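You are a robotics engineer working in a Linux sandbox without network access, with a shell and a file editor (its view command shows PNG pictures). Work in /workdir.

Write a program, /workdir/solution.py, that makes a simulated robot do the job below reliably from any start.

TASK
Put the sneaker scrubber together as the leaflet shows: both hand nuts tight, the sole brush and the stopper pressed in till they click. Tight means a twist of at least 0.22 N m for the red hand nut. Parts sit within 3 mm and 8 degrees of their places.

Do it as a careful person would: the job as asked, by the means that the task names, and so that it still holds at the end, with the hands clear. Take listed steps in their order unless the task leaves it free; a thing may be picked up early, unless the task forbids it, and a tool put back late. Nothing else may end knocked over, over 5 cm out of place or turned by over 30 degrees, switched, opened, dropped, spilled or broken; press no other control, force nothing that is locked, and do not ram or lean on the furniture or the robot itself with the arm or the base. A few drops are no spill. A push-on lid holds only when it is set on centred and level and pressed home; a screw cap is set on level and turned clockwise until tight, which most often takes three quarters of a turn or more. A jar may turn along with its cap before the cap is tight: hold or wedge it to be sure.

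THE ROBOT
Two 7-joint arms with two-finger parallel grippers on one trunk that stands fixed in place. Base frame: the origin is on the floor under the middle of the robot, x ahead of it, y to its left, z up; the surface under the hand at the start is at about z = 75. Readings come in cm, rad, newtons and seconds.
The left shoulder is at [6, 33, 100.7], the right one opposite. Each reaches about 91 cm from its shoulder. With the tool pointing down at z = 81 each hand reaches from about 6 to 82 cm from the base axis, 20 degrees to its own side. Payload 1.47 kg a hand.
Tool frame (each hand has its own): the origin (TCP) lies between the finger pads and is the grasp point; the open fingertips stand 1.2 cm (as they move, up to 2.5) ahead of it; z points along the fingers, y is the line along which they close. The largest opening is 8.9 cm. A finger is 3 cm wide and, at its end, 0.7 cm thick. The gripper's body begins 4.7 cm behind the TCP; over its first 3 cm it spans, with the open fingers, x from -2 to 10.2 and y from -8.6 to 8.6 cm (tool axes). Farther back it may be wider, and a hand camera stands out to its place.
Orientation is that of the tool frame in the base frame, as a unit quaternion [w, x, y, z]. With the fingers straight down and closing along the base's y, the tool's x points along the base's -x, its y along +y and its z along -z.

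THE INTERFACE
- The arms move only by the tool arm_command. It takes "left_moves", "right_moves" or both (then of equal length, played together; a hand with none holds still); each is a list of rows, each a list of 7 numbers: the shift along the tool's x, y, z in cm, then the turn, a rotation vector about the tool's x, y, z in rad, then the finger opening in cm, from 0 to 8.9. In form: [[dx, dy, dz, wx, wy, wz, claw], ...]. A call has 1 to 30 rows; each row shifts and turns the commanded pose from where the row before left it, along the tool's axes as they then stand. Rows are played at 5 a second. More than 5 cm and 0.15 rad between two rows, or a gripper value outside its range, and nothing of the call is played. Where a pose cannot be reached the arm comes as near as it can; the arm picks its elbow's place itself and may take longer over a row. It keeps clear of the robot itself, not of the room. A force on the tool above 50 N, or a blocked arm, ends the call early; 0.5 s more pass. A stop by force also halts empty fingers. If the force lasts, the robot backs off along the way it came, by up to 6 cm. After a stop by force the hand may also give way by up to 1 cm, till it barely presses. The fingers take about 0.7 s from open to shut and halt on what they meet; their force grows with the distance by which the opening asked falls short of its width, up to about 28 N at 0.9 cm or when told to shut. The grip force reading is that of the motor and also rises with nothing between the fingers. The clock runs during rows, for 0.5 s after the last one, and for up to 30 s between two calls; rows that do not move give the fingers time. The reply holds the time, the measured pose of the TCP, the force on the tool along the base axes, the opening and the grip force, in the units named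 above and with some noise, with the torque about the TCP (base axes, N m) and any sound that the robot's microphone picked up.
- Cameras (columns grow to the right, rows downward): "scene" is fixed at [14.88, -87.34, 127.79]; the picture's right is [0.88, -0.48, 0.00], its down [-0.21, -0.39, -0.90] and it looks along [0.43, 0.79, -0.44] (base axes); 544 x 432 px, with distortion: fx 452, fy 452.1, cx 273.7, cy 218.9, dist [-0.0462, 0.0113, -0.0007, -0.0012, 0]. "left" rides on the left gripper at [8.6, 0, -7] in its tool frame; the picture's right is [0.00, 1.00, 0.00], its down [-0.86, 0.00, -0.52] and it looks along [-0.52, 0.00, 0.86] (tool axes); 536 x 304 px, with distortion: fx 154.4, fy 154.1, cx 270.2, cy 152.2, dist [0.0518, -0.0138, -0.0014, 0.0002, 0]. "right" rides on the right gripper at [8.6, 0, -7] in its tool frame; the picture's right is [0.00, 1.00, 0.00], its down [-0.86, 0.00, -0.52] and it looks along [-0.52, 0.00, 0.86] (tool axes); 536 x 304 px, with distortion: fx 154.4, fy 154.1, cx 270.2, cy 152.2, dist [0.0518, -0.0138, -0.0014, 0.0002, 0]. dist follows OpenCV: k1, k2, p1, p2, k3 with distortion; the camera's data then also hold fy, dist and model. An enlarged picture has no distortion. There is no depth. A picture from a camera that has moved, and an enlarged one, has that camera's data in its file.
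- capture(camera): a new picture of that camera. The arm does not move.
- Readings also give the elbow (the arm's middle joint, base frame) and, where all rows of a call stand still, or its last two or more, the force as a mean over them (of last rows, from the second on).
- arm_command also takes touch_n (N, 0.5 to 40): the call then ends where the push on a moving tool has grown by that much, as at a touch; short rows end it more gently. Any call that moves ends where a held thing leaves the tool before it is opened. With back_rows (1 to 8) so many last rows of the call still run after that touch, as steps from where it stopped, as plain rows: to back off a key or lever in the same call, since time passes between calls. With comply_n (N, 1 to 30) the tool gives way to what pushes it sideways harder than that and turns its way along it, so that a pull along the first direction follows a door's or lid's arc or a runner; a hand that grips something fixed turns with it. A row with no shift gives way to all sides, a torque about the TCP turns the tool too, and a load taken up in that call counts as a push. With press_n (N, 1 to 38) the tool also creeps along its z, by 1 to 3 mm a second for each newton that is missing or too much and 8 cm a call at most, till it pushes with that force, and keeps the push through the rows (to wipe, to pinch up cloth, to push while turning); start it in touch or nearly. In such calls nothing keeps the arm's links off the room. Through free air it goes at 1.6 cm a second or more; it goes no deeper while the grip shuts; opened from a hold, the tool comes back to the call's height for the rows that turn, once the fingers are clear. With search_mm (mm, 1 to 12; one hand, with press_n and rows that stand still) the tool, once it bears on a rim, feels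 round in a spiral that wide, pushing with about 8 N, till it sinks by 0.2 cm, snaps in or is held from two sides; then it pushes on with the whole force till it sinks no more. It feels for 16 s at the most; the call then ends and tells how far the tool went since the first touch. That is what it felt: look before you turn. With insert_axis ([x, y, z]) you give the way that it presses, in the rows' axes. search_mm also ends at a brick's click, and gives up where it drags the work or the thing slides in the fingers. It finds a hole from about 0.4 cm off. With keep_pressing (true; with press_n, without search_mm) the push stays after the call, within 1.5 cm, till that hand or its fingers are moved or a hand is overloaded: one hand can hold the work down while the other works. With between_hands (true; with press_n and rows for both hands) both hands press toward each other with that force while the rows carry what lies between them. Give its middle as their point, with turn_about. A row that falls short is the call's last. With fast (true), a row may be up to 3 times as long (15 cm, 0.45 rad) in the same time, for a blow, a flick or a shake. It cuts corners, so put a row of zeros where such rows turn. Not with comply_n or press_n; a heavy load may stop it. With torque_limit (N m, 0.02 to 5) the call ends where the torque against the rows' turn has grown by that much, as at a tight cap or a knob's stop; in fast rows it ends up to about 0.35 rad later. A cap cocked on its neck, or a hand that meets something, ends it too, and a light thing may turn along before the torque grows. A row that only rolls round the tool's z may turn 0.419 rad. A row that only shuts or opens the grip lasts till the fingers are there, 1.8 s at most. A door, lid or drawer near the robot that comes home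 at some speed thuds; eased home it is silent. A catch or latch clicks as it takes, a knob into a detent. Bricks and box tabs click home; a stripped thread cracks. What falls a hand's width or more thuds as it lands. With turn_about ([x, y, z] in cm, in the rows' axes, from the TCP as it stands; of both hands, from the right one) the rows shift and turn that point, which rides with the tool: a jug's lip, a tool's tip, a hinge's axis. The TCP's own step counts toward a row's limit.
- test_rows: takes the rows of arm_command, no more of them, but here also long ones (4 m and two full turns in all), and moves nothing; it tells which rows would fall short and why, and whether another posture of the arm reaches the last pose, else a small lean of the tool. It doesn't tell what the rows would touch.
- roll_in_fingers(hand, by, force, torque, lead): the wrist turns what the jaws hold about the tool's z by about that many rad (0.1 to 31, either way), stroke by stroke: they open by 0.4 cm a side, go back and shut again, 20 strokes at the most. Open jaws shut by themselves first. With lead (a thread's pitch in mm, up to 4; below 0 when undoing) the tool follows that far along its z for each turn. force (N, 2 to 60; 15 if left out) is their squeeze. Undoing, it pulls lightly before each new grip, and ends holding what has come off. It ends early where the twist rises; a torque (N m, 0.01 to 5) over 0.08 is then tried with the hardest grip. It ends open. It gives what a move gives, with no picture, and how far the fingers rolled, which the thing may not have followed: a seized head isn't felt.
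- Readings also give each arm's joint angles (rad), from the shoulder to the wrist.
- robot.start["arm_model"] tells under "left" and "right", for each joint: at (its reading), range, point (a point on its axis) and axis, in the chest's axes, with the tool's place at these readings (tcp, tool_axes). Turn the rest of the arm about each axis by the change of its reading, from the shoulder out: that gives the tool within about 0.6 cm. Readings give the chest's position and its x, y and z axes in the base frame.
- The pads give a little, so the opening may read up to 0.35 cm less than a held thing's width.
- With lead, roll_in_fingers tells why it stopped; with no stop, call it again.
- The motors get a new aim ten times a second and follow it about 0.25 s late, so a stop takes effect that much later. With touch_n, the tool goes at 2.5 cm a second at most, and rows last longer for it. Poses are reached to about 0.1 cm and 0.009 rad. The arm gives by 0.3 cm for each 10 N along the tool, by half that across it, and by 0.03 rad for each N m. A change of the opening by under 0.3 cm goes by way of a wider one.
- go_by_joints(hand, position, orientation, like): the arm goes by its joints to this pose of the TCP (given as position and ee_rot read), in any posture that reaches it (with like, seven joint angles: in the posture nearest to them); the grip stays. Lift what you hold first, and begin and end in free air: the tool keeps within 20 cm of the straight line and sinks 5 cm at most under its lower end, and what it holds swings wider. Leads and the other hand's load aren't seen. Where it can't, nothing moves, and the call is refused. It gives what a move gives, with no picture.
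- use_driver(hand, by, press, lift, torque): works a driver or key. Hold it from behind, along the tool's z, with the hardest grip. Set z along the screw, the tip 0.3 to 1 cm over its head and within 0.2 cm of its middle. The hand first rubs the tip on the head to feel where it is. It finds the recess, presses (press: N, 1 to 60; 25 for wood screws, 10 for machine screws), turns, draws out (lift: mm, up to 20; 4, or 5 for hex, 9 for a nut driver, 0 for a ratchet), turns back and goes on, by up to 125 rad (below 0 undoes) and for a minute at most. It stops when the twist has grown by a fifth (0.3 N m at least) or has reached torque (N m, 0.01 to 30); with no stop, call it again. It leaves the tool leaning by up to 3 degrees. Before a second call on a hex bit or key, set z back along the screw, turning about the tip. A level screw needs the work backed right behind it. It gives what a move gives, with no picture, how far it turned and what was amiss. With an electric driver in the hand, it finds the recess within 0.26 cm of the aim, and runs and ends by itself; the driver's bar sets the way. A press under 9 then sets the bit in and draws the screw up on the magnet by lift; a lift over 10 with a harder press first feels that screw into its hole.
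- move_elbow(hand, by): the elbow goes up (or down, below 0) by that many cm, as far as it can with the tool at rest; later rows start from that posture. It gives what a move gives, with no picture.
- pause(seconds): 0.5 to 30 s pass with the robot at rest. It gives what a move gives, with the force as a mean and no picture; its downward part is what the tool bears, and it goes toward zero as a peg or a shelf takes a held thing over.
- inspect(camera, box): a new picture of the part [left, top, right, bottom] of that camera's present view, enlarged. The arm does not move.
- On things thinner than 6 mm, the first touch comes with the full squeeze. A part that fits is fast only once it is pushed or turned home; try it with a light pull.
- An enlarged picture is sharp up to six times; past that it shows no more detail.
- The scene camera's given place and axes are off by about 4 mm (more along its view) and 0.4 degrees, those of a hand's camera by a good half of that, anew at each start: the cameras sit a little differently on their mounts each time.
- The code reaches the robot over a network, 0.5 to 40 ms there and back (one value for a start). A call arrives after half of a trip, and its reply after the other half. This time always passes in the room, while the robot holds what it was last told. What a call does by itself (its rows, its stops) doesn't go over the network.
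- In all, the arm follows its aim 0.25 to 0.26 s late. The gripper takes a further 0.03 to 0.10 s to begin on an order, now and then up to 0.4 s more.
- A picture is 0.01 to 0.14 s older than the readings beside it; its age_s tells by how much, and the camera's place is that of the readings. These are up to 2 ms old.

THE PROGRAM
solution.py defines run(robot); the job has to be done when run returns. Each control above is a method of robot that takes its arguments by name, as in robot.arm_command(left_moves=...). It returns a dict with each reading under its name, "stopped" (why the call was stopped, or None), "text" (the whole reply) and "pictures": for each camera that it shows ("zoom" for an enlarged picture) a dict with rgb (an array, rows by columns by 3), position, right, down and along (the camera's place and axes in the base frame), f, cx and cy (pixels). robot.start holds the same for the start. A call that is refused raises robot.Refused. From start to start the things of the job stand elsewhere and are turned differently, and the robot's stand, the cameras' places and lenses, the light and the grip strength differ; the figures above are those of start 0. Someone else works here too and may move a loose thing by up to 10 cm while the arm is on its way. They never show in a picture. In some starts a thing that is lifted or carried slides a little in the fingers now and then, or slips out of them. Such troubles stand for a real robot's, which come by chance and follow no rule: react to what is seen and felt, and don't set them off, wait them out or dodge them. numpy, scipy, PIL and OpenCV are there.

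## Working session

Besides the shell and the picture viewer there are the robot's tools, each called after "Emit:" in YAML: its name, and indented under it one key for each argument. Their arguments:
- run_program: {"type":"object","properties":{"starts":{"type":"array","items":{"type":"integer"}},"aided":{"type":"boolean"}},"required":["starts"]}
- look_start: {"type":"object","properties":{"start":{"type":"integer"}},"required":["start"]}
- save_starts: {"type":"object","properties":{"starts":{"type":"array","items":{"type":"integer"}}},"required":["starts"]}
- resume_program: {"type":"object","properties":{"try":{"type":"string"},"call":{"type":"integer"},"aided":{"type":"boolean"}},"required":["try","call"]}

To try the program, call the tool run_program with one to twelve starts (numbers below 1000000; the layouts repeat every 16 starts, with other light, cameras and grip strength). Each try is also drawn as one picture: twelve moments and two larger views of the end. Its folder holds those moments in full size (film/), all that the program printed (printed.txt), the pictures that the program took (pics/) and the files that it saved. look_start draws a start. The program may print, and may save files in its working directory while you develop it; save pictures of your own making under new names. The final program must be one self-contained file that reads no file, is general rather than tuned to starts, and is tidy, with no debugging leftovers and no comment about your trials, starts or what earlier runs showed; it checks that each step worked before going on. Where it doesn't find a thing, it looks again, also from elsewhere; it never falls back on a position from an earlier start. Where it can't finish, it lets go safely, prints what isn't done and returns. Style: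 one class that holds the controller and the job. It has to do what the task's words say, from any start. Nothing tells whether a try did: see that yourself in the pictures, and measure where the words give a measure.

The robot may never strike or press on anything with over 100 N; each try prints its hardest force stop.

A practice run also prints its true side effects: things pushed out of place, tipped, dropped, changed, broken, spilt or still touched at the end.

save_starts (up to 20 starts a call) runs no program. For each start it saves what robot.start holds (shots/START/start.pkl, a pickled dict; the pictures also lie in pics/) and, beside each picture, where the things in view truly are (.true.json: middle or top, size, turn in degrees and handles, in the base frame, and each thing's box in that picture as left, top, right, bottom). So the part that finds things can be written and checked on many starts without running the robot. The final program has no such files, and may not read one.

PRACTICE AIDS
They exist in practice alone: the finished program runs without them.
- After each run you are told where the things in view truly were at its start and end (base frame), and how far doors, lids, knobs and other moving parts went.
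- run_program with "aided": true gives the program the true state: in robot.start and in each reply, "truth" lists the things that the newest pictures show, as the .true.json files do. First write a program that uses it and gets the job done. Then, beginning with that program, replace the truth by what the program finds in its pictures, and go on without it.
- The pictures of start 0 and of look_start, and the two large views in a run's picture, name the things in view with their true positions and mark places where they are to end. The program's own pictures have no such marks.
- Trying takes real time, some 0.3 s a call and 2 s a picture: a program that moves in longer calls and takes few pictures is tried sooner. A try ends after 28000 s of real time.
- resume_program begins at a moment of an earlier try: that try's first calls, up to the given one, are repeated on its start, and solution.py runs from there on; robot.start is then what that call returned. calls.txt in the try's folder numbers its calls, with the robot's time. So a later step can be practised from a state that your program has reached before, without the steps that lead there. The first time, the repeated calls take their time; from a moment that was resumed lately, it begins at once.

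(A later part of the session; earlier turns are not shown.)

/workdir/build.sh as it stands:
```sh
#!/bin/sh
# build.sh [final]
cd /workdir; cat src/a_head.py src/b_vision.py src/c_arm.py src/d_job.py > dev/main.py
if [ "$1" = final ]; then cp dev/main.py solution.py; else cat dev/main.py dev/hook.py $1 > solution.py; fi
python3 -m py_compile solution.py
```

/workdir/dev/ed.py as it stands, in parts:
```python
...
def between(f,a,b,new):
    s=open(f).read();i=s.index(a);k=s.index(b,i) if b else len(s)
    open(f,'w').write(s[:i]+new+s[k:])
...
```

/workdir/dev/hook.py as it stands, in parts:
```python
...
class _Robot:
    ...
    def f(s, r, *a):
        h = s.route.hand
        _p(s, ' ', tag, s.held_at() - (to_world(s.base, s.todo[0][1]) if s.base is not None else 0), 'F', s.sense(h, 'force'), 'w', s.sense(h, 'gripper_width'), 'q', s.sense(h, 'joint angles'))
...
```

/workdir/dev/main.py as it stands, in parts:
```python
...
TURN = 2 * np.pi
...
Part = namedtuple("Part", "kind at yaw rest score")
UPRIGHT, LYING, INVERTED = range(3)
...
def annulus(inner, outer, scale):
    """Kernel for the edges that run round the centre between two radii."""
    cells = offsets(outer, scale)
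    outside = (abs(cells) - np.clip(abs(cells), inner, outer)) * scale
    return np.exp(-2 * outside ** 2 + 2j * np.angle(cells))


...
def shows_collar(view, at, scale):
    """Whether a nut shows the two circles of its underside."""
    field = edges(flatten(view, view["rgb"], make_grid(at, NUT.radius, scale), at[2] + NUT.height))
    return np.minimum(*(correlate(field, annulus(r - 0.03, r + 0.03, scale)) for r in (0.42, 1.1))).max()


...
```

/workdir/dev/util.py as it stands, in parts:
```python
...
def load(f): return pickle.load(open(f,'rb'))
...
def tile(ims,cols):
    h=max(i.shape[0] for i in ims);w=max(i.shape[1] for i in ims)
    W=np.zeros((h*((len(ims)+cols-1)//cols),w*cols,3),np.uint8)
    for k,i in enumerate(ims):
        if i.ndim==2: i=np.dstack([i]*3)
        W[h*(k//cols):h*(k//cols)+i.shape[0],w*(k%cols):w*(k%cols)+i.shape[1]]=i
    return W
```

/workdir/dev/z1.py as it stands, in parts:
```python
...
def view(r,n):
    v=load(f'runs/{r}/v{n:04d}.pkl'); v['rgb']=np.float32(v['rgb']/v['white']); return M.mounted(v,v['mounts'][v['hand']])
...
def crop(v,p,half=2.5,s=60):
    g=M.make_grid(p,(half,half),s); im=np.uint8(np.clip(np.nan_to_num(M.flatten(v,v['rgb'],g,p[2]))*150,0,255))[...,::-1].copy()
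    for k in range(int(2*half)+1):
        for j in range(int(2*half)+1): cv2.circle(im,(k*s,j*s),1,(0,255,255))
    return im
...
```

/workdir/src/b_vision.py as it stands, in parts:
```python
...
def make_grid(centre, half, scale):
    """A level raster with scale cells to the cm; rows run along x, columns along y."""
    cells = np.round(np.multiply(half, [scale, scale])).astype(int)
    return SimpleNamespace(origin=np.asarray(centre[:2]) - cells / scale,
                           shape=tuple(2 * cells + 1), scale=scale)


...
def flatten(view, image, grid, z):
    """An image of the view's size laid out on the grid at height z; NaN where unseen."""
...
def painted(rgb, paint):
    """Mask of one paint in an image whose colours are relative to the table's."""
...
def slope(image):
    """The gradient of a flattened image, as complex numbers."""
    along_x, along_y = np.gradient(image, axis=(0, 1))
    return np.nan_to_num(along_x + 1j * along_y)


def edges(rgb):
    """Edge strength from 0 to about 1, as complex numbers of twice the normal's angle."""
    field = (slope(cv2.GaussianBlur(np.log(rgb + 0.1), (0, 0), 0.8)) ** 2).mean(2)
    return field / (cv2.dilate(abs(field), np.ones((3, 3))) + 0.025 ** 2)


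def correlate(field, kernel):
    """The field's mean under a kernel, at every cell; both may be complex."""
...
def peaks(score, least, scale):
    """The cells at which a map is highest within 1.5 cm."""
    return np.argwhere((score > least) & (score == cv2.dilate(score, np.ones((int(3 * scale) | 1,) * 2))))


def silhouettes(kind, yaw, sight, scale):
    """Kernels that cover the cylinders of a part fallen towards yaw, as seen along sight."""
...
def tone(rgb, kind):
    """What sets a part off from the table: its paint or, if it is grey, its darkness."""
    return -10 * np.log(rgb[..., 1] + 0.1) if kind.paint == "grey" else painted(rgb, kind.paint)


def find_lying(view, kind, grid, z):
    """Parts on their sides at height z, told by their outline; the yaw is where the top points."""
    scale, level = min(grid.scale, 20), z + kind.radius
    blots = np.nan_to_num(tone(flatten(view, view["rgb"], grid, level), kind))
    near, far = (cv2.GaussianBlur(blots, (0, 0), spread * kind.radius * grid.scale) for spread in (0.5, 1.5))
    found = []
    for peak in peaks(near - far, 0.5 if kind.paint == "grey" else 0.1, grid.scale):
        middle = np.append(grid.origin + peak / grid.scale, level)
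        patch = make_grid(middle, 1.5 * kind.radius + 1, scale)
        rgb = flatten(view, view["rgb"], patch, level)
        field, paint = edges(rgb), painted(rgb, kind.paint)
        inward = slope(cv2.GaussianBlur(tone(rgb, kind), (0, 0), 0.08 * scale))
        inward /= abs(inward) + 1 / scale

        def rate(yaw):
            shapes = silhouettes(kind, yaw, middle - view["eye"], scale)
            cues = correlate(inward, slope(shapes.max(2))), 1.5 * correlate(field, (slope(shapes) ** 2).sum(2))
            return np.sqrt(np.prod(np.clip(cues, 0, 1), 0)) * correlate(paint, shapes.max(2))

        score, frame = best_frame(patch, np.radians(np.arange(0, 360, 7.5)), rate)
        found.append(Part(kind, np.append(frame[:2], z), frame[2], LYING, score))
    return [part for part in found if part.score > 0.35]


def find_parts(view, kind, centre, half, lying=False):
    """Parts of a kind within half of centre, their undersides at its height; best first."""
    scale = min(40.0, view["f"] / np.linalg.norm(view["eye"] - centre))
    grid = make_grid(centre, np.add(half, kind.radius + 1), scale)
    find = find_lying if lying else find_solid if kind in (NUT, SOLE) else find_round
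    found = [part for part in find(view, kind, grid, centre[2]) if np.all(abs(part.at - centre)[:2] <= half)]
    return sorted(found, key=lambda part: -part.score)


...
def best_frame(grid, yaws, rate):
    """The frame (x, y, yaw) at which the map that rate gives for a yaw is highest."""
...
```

```bash
cd /workdir; grep "\[('" runs/020_start7/log.txt | awk 'NR==1' | cut -c1-900; awk '/INVERTED/{exit} /\[\(.*'"'"'/{l=$0} END{print l}' runs/020_start7/log.txt | cut -c1-900
python3 - <<'E'
import sys; sys.path.insert(0,'.')
from dev.ed import *
B='src/b_vision.py'
between(B,'def find_lying','def find_parts','''def find_lying(view, kind, grid, z):
    """Parts on their sides at height z, told by their outline; the yaw is where the top points."""
    scale, level = min(grid.scale, 20), z + kind.radius
    blots = np.nan_to_num(tone(flatten(view, view["rgb"], grid, level), kind))
    blots, reach = cv2.GaussianBlur(blots, (0, 0), 0.4 * kind.radius * grid.scale), 2 * kind.radius + 0.5
    blots = cv2.morphologyEx(blots, cv2.MORPH_TOPHAT, np.ones((int(2 * reach * grid.scale) | 1,) * 2))
    found = []
    for peak in peaks(blots, 1.0 if kind.paint == "grey" else 0.3, grid.scale):
        middle = np.append(grid.origin + peak / grid.scale, level)
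        patch = make_grid(middle, 1.5 * kind.radius + 1, scale)
        rgb = flatten(view, view["rgb"], patch, level)
        field, paint = edges(rgb), painted(rgb, kind.paint)
        inward = slope(cv2.GaussianBlur(tone(rgb, kind), (0, 0), 0.08 * scale))
        inward /= abs(inward) + 1 / scale

        def rate(yaw):
            shapes = silhouettes(kind, yaw, middle - view["eye"], scale)
            cues = correlate(inward, slope(shapes.max(2))), 1.5 * correlate(field, (slope(shapes) ** 2).sum(2))
            return np.sqrt(np.prod(np.clip(cues, 0, 1), 0)) * correlate(paint, shapes.max(2))

        score, frame = best_frame(patch, np.arange(0, TURN, 2.5 / scale), rate)
        found.append(Part(kind, np.append(frame[:2], z), frame[2], LYING, score))
    return [part for part in found if part.score > 0.35]


''') if 0 else None
E
cat > dev/z6.py <<'E'
from dev.z1 import *
import glob,os,time
from multiprocessing import Pool
def job(f):
    r=f.split('/')[1]; n=int(f[-8:-4]); name,p,a=load(f); kind=[k for k in M.KINDS if k.name==name][0]
    if kind not in M.PROFILES or p[2]>80: return None
    try: v=view(r,n)
    except Exception: return None
    t=time.process_time()
    U=M.find_parts(v,kind,p,a[0]); L=M.find_parts(v,kind,p,a[0],True); t=time.process_time()-t
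    T=[x for x in (v['truth'] or []) if name.split()[0] in x['name'] and name.split()[-1] in x['name'] and abs(np.array(x['centre'][:2])-p[:2]).max()<a[0]]
    return name,r,n,T[0]['tilt'] if T else -1,round(float(U[0].score),2) if U else 0,U[0].rest if U else 0,round(float(L[0].score),2) if L else 0,round(np.linalg.norm(v['eye']-p)),round(t,1)
if __name__=='__main__':
    cv2.setNumThreads(1)
    with Pool() as P: R=[r for r in P.map(job,sorted(glob.glob('runs/01[4-9]*/s[0-9]*.pkl')+glob.glob('runs/02*/s[0-9]*.pkl')),4) if r]
    pickle.dump(R,open('/tmp/z6.pkl','wb'))
    for k in sorted({r[0] for r in R}):
        A=[r for r in R if r[0]==k and r[1]<'019' and r[4]]; print(k,len(A),'upright',np.percentile([r[4] for r in A],[0,2,10,50]),'margin',np.percentile([r[4]-r[6] for r in A],[0,2,10,50]),'inv',sum(r[5]>0 for r in A),'cpu',np.percentile([r[-1] for r in A],[50,100]))
        print('   ',[r[1:8] for r in A if r[4]-r[6]<0.05][:12])
        print('   T',[(r[1][2]+'_'+r[1][9:],)+r[2:8] for r in R if r[0]==k and r[1]>='019' and r[4] and r[6]>r[4]-0.1][:50])
E
./build.sh; time python3 -m dev.z6
```

```text
   59.8 #40 [('hand nut', 62.5, -25.6, 0.96), ('sole brush', 30.9, -3.1, 0.95), ('hand nut', 56.7, 13.1, 0.93), ('white brush', 34.5, 9.7, 0.75), ('orange ring', 31.6, -13.0, 0.75), ('steel ring', 50.5, -47.1, 0.74), ('white brush', 50.9, -35.1, 0.71), ('blue spacer', 61.7, -7.3, 0.71), ('orange ring', 72.6, 21.2, 0.71), ('yellow brush', 34.4, -25.0, 0.7), ('blue spacer', 61.9, -41.8, 0.7), ('black brush', 33.3, -43.7, 0.7), ('black brush', 48.1, 15.7, 0.69), ('yellow brush', 40.0, 27.4, 0.65), ('steel ring', 53.0, 25.0, 0.65), ('stopper', 32.6, 17.8, 0.6)]
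  791.2 #528 [('hand nut', 61.2, 31.5, 0.9), ('orange ring', 72.6, 21.2, 0.74), ('steel ring', 53.1, 25.0, 0.54), ('black brush', 48.2, 15.6, 0.65), ('orange ring', 31.5, -13.0, 0.72), ('white brush', 50.8, -35.0, 0.71), ('sole brush', 31.0, -3.5, 0.71), ('steel ring', 50.5, -47.0, 0.68), ('yellow brush', 34.3, -25.0, 0.68), ('black brush', 33.3, -43.7, 0.67), ('hand nut', 44.6, -26.0, 0.46), ('blue spacer', 62.7, -17.4, 0.7), ('white brush', 34.4, 9.7, 0.72), ('yellow brush', 40.0, 27.4, 0.66), ('blue spacer', 64.9, -32.3, 0.67)]
blue spacer 88 upright [0.52  0.53  0.56  0.625] margin [0.05  0.075 0.24  0.62 ] inv 0 cpu [0.4 0.4]
    []
   T [('9_4', 116, 0, 0.57, 0, 0.48, 18), ('0_4', 319, 90, 0.25, 0, 0.61, 42), ('0_7', 283, 180, 0.58, 0, 0.49, 18), ('0_7', 295, 90, 0.27, 0, 0.67, 44)]
hand nut 78 upright [0.83 0.83 0.85 0.89] margin [0.48  0.495 0.837 0.885] inv 12 cpu [0.5 0.9]
    []
   T [('0_0', 339, 90, 0.4, 0, 0.56, 37), ('0_0', 343, 90, 0.43, 0, 0.57, 18), ('0_4', 411, 90, 0.4, 0, 0.63, 37), ('0_4', 422, 90, 0.39, 0, 0.63, 37), ('0_4', 433, 90, 0.39, 0, 0.63, 37), ('0_4', 444, 90, 0.39, 0, 0.63, 37), ('0_4', 455, 90, 0.39, 0, 0.63, 37), ('0_4', 466, 90, 0.4, 0, 0.64, 37), ('0_7', 384, 90, 0.4, 0, 0.54, 37), ('0_7', 395, 90, 0.39, 0, 0.52, 37), ('0_7', 406, 90, 0.39, 0, 0.54, 37), ('0_7', 417, 90, 0.39, 0, 0.53, 37), ('0_7', 428, 90, 0.38, 0, 0.53, 37), ('0_7', 439, 90, 0.39, 0, 0.55, 37), ('0_7', 450, 90, 0.39, 0, 0.54, 37), ('0_7', 461, 90, 0.39, 0, 0.54, 37), ('0_7', 472, 90, 0.39, 0, 0.55, 37), ('0_7', 483, 90, 0.39, 0, 0.53, 37), ('0_7', 551, 82, 0.62, 0, 0.58, 37), ('0_7', 555, 82, 0.54, 0, 0.54, 18), ('0_7', 568, 82, 0.63, 0, 0.58, 37), ('0_7', 572, 82, 0.55, 0, 0.57, 18), ('0_7', 585, 82, 0.63, 0, 0.58, 37), ('0_7', 589, 82, 0.56, 0, 0.58, 19), ('0_7',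 602, 81, 0.63, 0, 0.58, 37), ('0_7', 606, 81, 0.58, 0, 0.52, 19), ('0_7', 623, 81, 0.57, 0, 0.54, 18), ('0_7', 640, 81, 0.59, 0, 0.51, 19), ('0_7', 657, 81, 0.59, 0, 0.54, 18), ('0_7', 670, 81, 0.64, 0, 0.57, 37), ('0_7', 674, 81, 0.59, 0, 0.54, 18), ('0_7', 687, 81, 0.65, 0, 0.57, 37), ('0_7', 691, 81, 0.6, 0, 0.54, 19)]
orange ring 96 upright [0.58 0.59 0.62 0.67] margin [0.58 0.59 0.62 0.67] inv 0 cpu [0.6 2.1]
    []
   T []
stopper 50 upright [0.47 0.48 0.49 0.57] margin [0.04  0.04  0.098 0.185] inv 0 cpu [1.5 3. ]
    [('014_start23', 49, -1, 0.47, 0, 0.42, 19), ('014_start25', 49, -1, 0.49, 0, 0.45, 18), ('018_start31', 49, -1, 0.48, 0, 0.44, 19)]
   T [('9_7', 48, -1, 0.47, 0, 0.4, 19), ('0_0', 62, -1, 0.4, 0, 0.5, 42), ('0_0', 68, -1, 0.38, 0, 0.51, 36), ('0_0', 91, -1, 0.53, 0, 0.44, 19), ('0_4', 62, -1, 0.32, 0, 0.65, 42), ('0_4', 67, -1, 0.4, 0, 0.5, 35), ('0_4', 76, -1, 0.34, 0, 0.62, 42), ('0_4', 82, -1, 0.4, 0, 0.49, 35), ('0_4', 90, -1, 0.34, 0, 0.61, 42), ('0_4', 96, -1, 0.41, 0, 0.5, 35), ('0_4', 110, -1, 0.28, 0, 0.64, 42), ('0_4', 116, -1, 0.35, 0, 0.49, 35), ('0_4', 151, -1, 0.4, 0, 0.49, 42), ('0_4', 157, -1, 0.39, 0, 0.51, 44), ('0_4', 163, -1, 0.4, 0, 0.49, 35), ('0_7', 49, -1, 0.43, 0, 0.4, 19), ('0_7', 68, -1, 0.48, 0, 0.45, 19), ('0_7', 85, -1, 0.47, 0, 0.43, 19), ('0_7', 98, -1, 0.53, 0, 0.44, 27), ('0_7', 102, -1, 0.47, 0, 0.45, 19), ('0_7', 119, -1, 0.47, 0, 0.44, 19), ('0_7', 136, -1, 0.47, 0, 0.43, 19), ('0_7', 149, -1, 0.53, 0, 0.44, 27), ('0_7', 153, -1, 0.46, 0, 0.43, 19), ('0_7', 180, -1, 0.53, 0, 0.44, 27), ('0_7', 184, -1, 0.47, 0, 0.44, 20), ('0_7', 197, -1, 0.53, 0, 0.44, 27), ('0_7', 201, -1, 0.47, 0, 0.44, 19), ('0_7', 214, -1, 0.53, 0, 0.44, 28), ('0_7', 218, -1, 0.46, 0, 0.46, 19), ('0_7', 235, -1, 0.47, 0, 0.45, 19)]
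real	3m30.956s
user	6m56.410s
sys	0m1.209s
```

```bash
cd /workdir; cat > dev/z7.py <<'E'
from dev.z1 import *
R=load('/tmp/z6.pkl')
ims=[]
for r in R:
    if r[0]=='hand nut' and r[4]>0.7:
        v=view(r[1],r[2]); name,p,a=load(f'runs/{r[1]}/s{r[2]:04d}.pkl'); u=M.find_parts(v,M.NUT,p,a[0])[0]
        sc=min(40,v['f']/np.linalg.norm(v['eye']-p)); c=M.shows_collar(v,u.at,sc)
        print((r[3],r[7],round(float(c),2)),end=' ')
        if c>0.25 and (len(ims)<6 or r[3]>90): ims.append(crop(v,u.at+2.4*M.UP,2.2,50))
cv2.imwrite('m1.png',tile(ims,5))
print()
print(sorted((round(r[4]-r[6],2),r[7]) for r in R if r[0]=='stopper' and r[1]<'019' and r[7]>22))
E
python3 -m dev.z7
```

```text
(0, 36, 0.08) (0, 18, 0.09) (0, 38, 0.08) (0, 19, 0.08) (0, 37, 0.07) (0, 18, 0.09) (0, 37, 0.08) (0, 18, 0.07) (0, 36, 0.08) (0, 18, 0.07) (0, 37, 0.08) (0, 18, 0.08) (0, 37, 0.07) (0, 18, 0.07) (0, 37, 0.09) (0, 18, 0.08) (0, 37, 0.08) (0, 18, 0.08) (0, 37, 0.07) (0, 18, 0.07) (0, 36, 0.09) (0, 18, 0.08) (0, 36, 0.08) (0, 18, 0.07) (0, 36, 0.09) (0, 18, 0.08) (0, 37, 0.09) (0, 18, 0.07) (0, 37, 0.07) (0, 19, 0.08) (0, 36, 0.07) (0, 18, 0.07) (0, 36, 0.08) (0, 18, 0.09) (0, 36, 0.08) (0, 17, 0.06) (0, 37, 0.08) (0, 18, 0.07) (0, 37, 0.07) (0, 19, 0.08) (0, 37, 0.08) (0, 18, 0.07) (0, 37, 0.07) (0, 18, 0.07) (0, 37, 0.08) (0, 19, 0.07) (0, 36, 0.07) (0, 18, 0.09) (0, 37, 0.09) (0, 18, 0.1) (0, 36, 0.08) (0, 18, 0.06) (0, 37, 0.09) (0, 18, 0.08) (0, 37, 0.08) (0, 19, 0.08) (180, 37, 0.58) (180, 19, 0.44) (0, 37, 0.08) (0, 19, 0.07) (180, 37, 0.54) (180, 19, 0.45) (180, 37, 0.55) (180, 19, 0.44) (180, 37, 0.55) (180, 19, 0.44) (180, 37, 0.54) (180, 19, 0.45) (180, 37, 0.54) (180, 19, 0.46) (0, 37, 0.07) (0, 19, 0.07) (0, 37, 0.08) (0, 19, 0.08) (0, 37, 0.07) (0, 18, 0.09) (0, 37, 0.07) (0, 18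, 0.08) (0, 36, 0.08) (0, 18, 0.08) (0, 37, 0.08) (0, 19, 0.08) (0, 37, 0.09) (0, 18, 0.08) (0, 37, 0.07) (0, 18, 0.08) (0, 37, 0.09) (0, 18, 0.08) (0, 37, 0.07) (0, 18, 0.07) (0, 37, 0.08) (0, 18, 0.07) (0, 37, 0.07) (0, 18, 0.07) (0, 37, 0.09) (0, 19, 0.08) (0, 37, 0.08) (0, 18, 0.09) (0, 37, 0.08) (0, 18, 0.08) (0, 37, 0.08) (0, 18, 0.08) (0, 37, 0.07) (0, 19, 0.09) (0, 37, 0.08) (0, 19, 0.08) (0, 36, 0.08) (0, 18, 0.08) (0, 37, 0.08) (0, 19, 0.08) (49, 37, 0.09) (49, 18, 0.08) (0, 36, 0.08) (0, 18, 0.08) (180, 36, 0.49) (0, 37, 0.08) (0, 18, 0.08) (0, 37, 0.09) (0, 18, 0.07) (0, 37, 0.09) (0, 18, 0.08) (0, 37, 0.08) (0, 19, 0.08) (50, 37, 0.12) (50, 19, 0.08) (0, 37, 0.08) (0, 18, 0.08) (0, 37, 0.08) (0, 19, 0.09) (180, 37, 0.47) 
[(0.16, 27), (0.17, 27), (0.17, 28), (0.18, 26), (0.18, 27), (0.18, 27), (0.18, 37), (0.19, 27), (0.19, 27), (0.19, 27), (0.19, 27), (0.19, 27), (0.19, 27), (0.2, 27), (0.2, 27), (0.2, 27), (0.2, 37), (0.2, 37), (0.21, 27), (0.21, 27), (0.21, 27), (0.22, 27), (0.22, 27), (0.25, 37), (0.26, 27)]
```

View /workdir/m1.png

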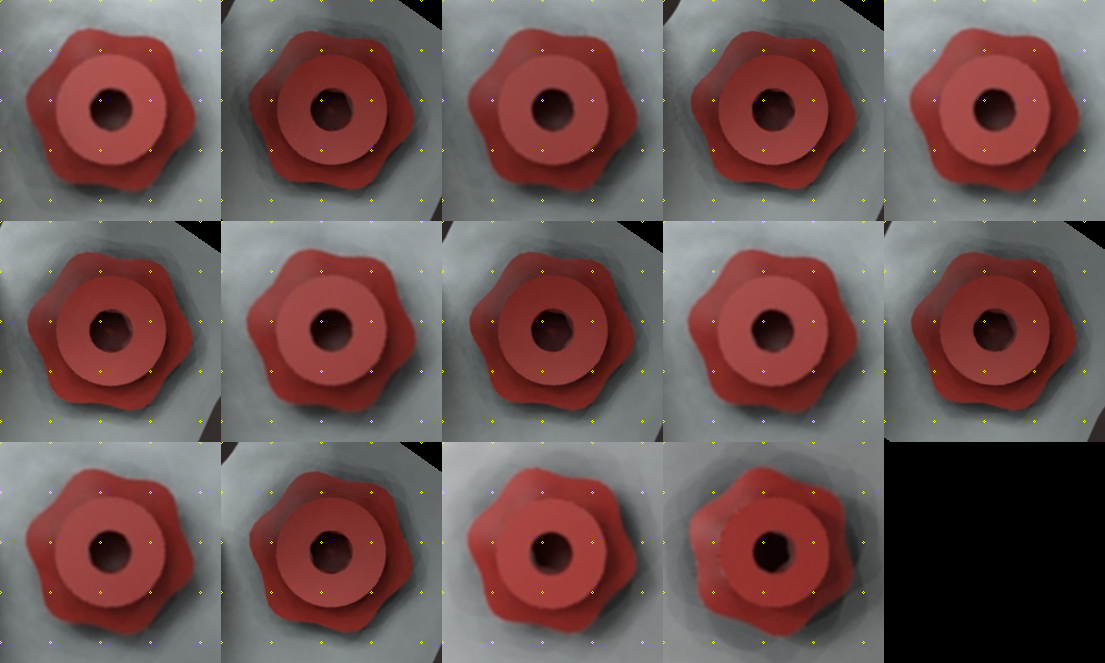

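```bash
cd /workdir; cat > dev/z7.py <<'E'
from dev.z1 import *
R=load('/tmp/z6.pkl')
for r in R:
    if r[0]=='stopper' and r[4]>0.42 and r[7]>22:
        v=view(r[1],r[2]); name,p,a=load(f'runs/{r[1]}/s{r[2]:04d}.pkl'); u=M.find_parts(v,M.STOPPER,p,a[0])[0]
        sc=min(40,v['f']/np.linalg.norm(v['eye']-p))
        f=M.edges(M.flatten(v,v['rgb'],M.make_grid(u.at,1.05,sc),u.at[2]+2.3)); h=len(f)//2; k=int(0.12*sc)+1
        print(r[1][1:],r[2],r[7],round(sc),np.array([M.correlate(f,M.annulus(q-0.02,q+0.02,sc))[h-k:h+k+1,h-k:h+k+1].max() for q in (0.5,0.54,0.58,0.62,0.66,0.7,0.74,0.78)]).round(2))
E
python3 -m dev.z7
```

```text
14_start16 46 27 27 [0.26 0.29 0.33 0.41 0.58 0.56 0.35 0.38]
14_start17 46 27 27 [0.25 0.27 0.31 0.36 0.5  0.57 0.36 0.38]
14_start20 46 27 27 [0.25 0.28 0.32 0.39 0.56 0.55 0.34 0.36]
14_start23 46 27 27 [0.25 0.28 0.32 0.4  0.48 0.55 0.36 0.36]
14_start25 46 26 27 [0.27 0.29 0.33 0.39 0.49 0.55 0.37 0.35]
14_start27 46 27 27 [0.29 0.31 0.34 0.41 0.51 0.57 0.37 0.37]
14_start28 45 37 25 [0.21 0.27 0.32 0.41 0.54 0.58 0.36 0.29]
14_start30 46 27 27 [0.24 0.27 0.3  0.36 0.5  0.55 0.35 0.32]
16_start18 45 27 27 [0.24 0.27 0.3  0.37 0.51 0.55 0.33 0.31]
16_start19 46 27 27 [0.25 0.28 0.31 0.39 0.49 0.54 0.33 0.37]
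16_start19 62 27 27 [0.25 0.28 0.31 0.37 0.5  0.59 0.36 0.33]
16_start20 46 27 27 [0.26 0.3  0.33 0.4  0.55 0.54 0.33 0.35]
16_start27 46 27 27 [0.28 0.31 0.34 0.4  0.53 0.58 0.37 0.39]
16_start30 46 27 27 [0.24 0.27 0.31 0.37 0.51 0.55 0.33 0.31]
17_start19 46 27 27 [0.25 0.28 0.31 0.38 0.47 0.52 0.32 0.37]
17_start22 46 27 27 [0.24 0.27 0.31 0.38 0.54 0.56 0.37 0.32]
17_start28 45 37 25 [0.21 0.27 0.31 0.39 0.54 0.56 0.34 0.3 ]
17_start30 46 27 27 [0.23 0.26 0.3  0.36 0.48 0.57 0.35 0.3 ]
18_start24 46 27 27 [0.25 0.28 0.31 0.37 0.5  0.57 0.36 0.32]
18_start26 46 27 27 [0.24 0.27 0.3  0.36 0.5  0.57 0.34 0.31]
18_start29 46 37 25 [0.21 0.29 0.35 0.42 0.54 0.64 0.45 0.32]
18_start31 46 28 27 [0.26 0.29 0.33 0.4  0.49 0.55 0.36 0.35]
18_start33 46 27 27 [0.25 0.28 0.31 0.39 0.54 0.57 0.34 0.34]
18_start36 45 27 27 [0.24 0.26 0.3  0.36 0.51 0.54 0.35 0.31]
18_start37 46 37 25 [0.21 0.29 0.33 0.38 0.52 0.6  0.42 0.28]
19_start0 46 27 27 [0.24 0.28 0.31 0.39 0.55 0.61 0.36 0.35]
19_start1 46 27 27 [0.24 0.27 0.31 0.38 0.53 0.54 0.33 0.3 ]
19_start10 45 27 27 [0.24 0.27 0.3  0.36 0.49 0.56 0.35 0.31]
19_start2 46 27 27 [0.25 0.27 0.3  0.36 0.5  0.59 0.37 0.34]
19_start4 46 27 27 [0.25 0.28 0.32 0.39 0.56 0.57 0.36 0.35]
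19_start7 45 27 27 [0.25 0.29 0.32 0.39 0.47 0.54 0.35 0.37]
20_start0 46 27 27 [0.25 0.28 0.32 0.4  0.56 0.6  0.36 0.34]
20_start0 87 27 27 [0.25 0.28 0.32 0.39 0.5  0.58 0.38 0.35]
20_start4 46 27 27 [0.26 0.29 0.32 0.38 0.54 0.55 0.34 0.33]
20_start4 135 27 27 [0.23 0.26 0.3  0.35 0.46 0.55 0.4  0.33]
20_start4 182 27 27 [0.23 0.27 0.29 0.34 0.46 0.55 0.41 0.34]
20_start7 45 27 27 [0.25 0.29 0.32 0.39 0.48 0.53 0.34 0.36]
20_start7 64 27 27 [0.48 0.62 0.49 0.39 0.43 0.43 0.36 0.35]
20_start7 81 28 27 [0.51 0.63 0.49 0.41 0.44 0.44 0.38 0.35]
20_start7 98 27 27 [0.48 0.63 0.5  0.38 0.44 0.43 0.36 0.36]
20_start7 115 27 27 [0.49 0.63 0.51 0.42 0.41 0.43 0.37 0.35]
20_start7 132 27 27 [0.46 0.62 0.52 0.4  0.44 0.45 0.39 0.36]
20_start7 149 27 27 [0.53 0.64 0.51 0.42 0.44 0.44 0.37 0.35]
20_start7 166 27 27 [0.48 0.62 0.47 0.41 0.44 0.46 0.4  0.36]
20_start7 180 27 27 [0.47 0.63 0.52 0.39 0.44 0.45 0.38 0.34]
20_start7 197 27 27 [0.5  0.64 0.5  0.4  0.43 0.43 0.36 0.34]
20_start7 214 28 27 [0.49 0.63 0.48 0.41 0.42 0.44 0.37 0.34]
20_start7 231 27 27 [0.5  0.63 0.49 0.39 0.41 0.42 0.35 0.34]
```

```bash
cd /workdir; for f in runs/01[4-9]*/log.txt runs/02*/log.txt; do grep "\[('" $f | head -1 | python3 -c "
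import sys
l=sys.stdin.read();L=eval(l[l.index('['):]);print('$f'[5:-8],len(L),L[14:])"; done; grep -h "spot hand nut" runs/01[78]*/log.txt | grep " 9[0-9]\.[0-9 ]*\] " | awk '{print $NF}' | sort | tr '\n' ' '
```

```text
014_start16 16 [('steel ring', 72.4, 28.8, 0.68), ('stopper', 47.2, -33.3, 0.61)]
014_start17 16 [('yellow brush', 59.0, 40.6, 0.65), ('stopper', 56.7, -24.8, 0.55)]
014_start20 16 [('black brush', 52.7, 33.7, 0.62), ('stopper', 34.7, -33.6, 0.59)]
014_start23 16 [('yellow brush', 40.0, 27.4, 0.64), ('stopper', 32.6, 17.7, 0.6)]
014_start25 16 [('steel ring', 71.5, 27.6, 0.66), ('stopper', 41.6, -1.6, 0.6)]
014_start27 16 [('steel ring', 55.1, -3.0, 0.67), ('stopper', 55.3, 9.2, 0.56)]
014_start28 16 [('black brush', 38.4, -41.4, 0.6), ('stopper', 28.1, -16.6, 0.57)]
014_start30 16 [('steel ring', 71.5, -30.3, 0.62), ('stopper', 55.8, -28.6, 0.53)]
016_start18 16 [('steel ring', 72.0, 32.5, 0.65), ('stopper', 53.9, -11.9, 0.65)]
016_start19 16 [('steel ring', 52.8, -1.0, 0.63), ('stopper', 56.5, -22.7, 0.57)]
016_start20 16 [('black brush', 52.8, 33.7, 0.64), ('stopper', 34.7, -33.6, 0.58)]
016_start27 16 [('black brush', 75.7, -34.0, 0.61), ('stopper', 55.2, 9.2, 0.56)]
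016_start30 16 [('steel ring', 71.5, -30.3, 0.63), ('stopper', 55.8, -28.6, 0.5)]
017_start19 16 [('steel ring', 52.9, -1.0, 0.66), ('stopper', 56.5, -22.7, 0.55)]
017_start22 16 [('stopper', 30.2, -46.2, 0.66), ('yellow brush', 33.9, -30.4, 0.65)]
017_start28 16 [('black brush', 38.3, -41.4, 0.57), ('stopper', 28.1, -16.6, 0.56)]
017_start30 16 [('steel ring', 71.4, -30.4, 0.59), ('stopper', 55.8, -28.7, 0.49)]
018_start24 16 [('stopper', 40.6, -13.5, 0.63), ('black brush', 40.3, -40.7, 0.58)]
018_start26 16 [('yellow brush', 53.5, 31.0, 0.63), ('stopper', 39.3, -6.5, 0.62)]
018_start29 16 [('yellow brush', 74.7, 36.1, 0.66), ('steel ring', 46.1, 27.4, 0.66)]
018_start31 16 [('yellow brush', 37.7, 30.0, 0.62), ('stopper', 26.8, 11.1, 0.51)]
018_start33 16 [('black brush', 51.7, -38.7, 0.63), ('stopper', 56.7, -24.8, 0.57)]
018_start36 16 [('black brush', 52.8, 33.6, 0.63), ('stopper', 34.7, -33.6, 0.59)]
018_start37 16 [('black brush', 61.0, 21.6, 0.65), ('stopper', 71.9, 6.8, 0.57)]
019_start0 16 [('steel ring', 72.3, 28.8, 0.67), ('stopper', 47.1, -33.2, 0.64)]
019_start1 16 [('black brush', 51.6, -38.7, 0.62), ('stopper', 56.7, -24.7, 0.56)]
019_start10 16 [('black brush', 54.7, -41.0, 0.62), ('stopper', 39.3, -6.5, 0.59)]
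019_start2 16 [('steel ring', 50.1, -5.9, 0.65), ('black brush', 55.1, -29.2, 0.63)]
019_start4 16 [('black brush', 52.7, 33.8, 0.61), ('stopper', 34.7, -33.7, 0.56)]
019_start7 16 [('yellow brush', 40.1, 27.5, 0.64), ('stopper', 32.6, 17.8, 0.61)]
020_start0 16 [('steel ring', 72.3, 28.8, 0.66), ('stopper', 47.1, -33.3, 0.61)]
020_start4 16 [('black brush', 52.8, 33.7, 0.65), ('stopper', 34.7, -33.6, 0.55)]
020_start7 16 [('steel ring', 53.0, 25.0, 0.65), ('stopper', 32.6, 17.8, 0.6)]
0.44 0.69 0.76 0.79 0.81 0.84 0.84 0.85 0.85 0.85 0.86 0.86 0.88 0.89 0.90 0.90 0.90 0.91 0.92 0.92 0.92 0.92 0.92 0.92 0.93 0.93 0.93 0.93 0.94 0.94 0.94 0.94 0.94 0.94 0.95 0.95 0.95 0.96 0.96 0.96 0.96 0.96 0.97 0.97 Traceback (most recent call last):
  File "<string>", line 3, in <module>
    l=sys.stdin.read();L=eval(l[l.index('['):]);print('runs/015_start11/log.txt'[5:-8],len(L),L[14:])
                                ~~~~~~~^^^^^
ValueError: substring not found
Traceback (most recent call last):
  File "<string>", line 3, in <module>
    l=sys.stdin.read();L=eval(l[l.index('['):]);print('runs/016_start28/log.txt'[5:-8],len(L),L[14:])
                                ~~~~~~~^^^^^
ValueError: substring not found
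```

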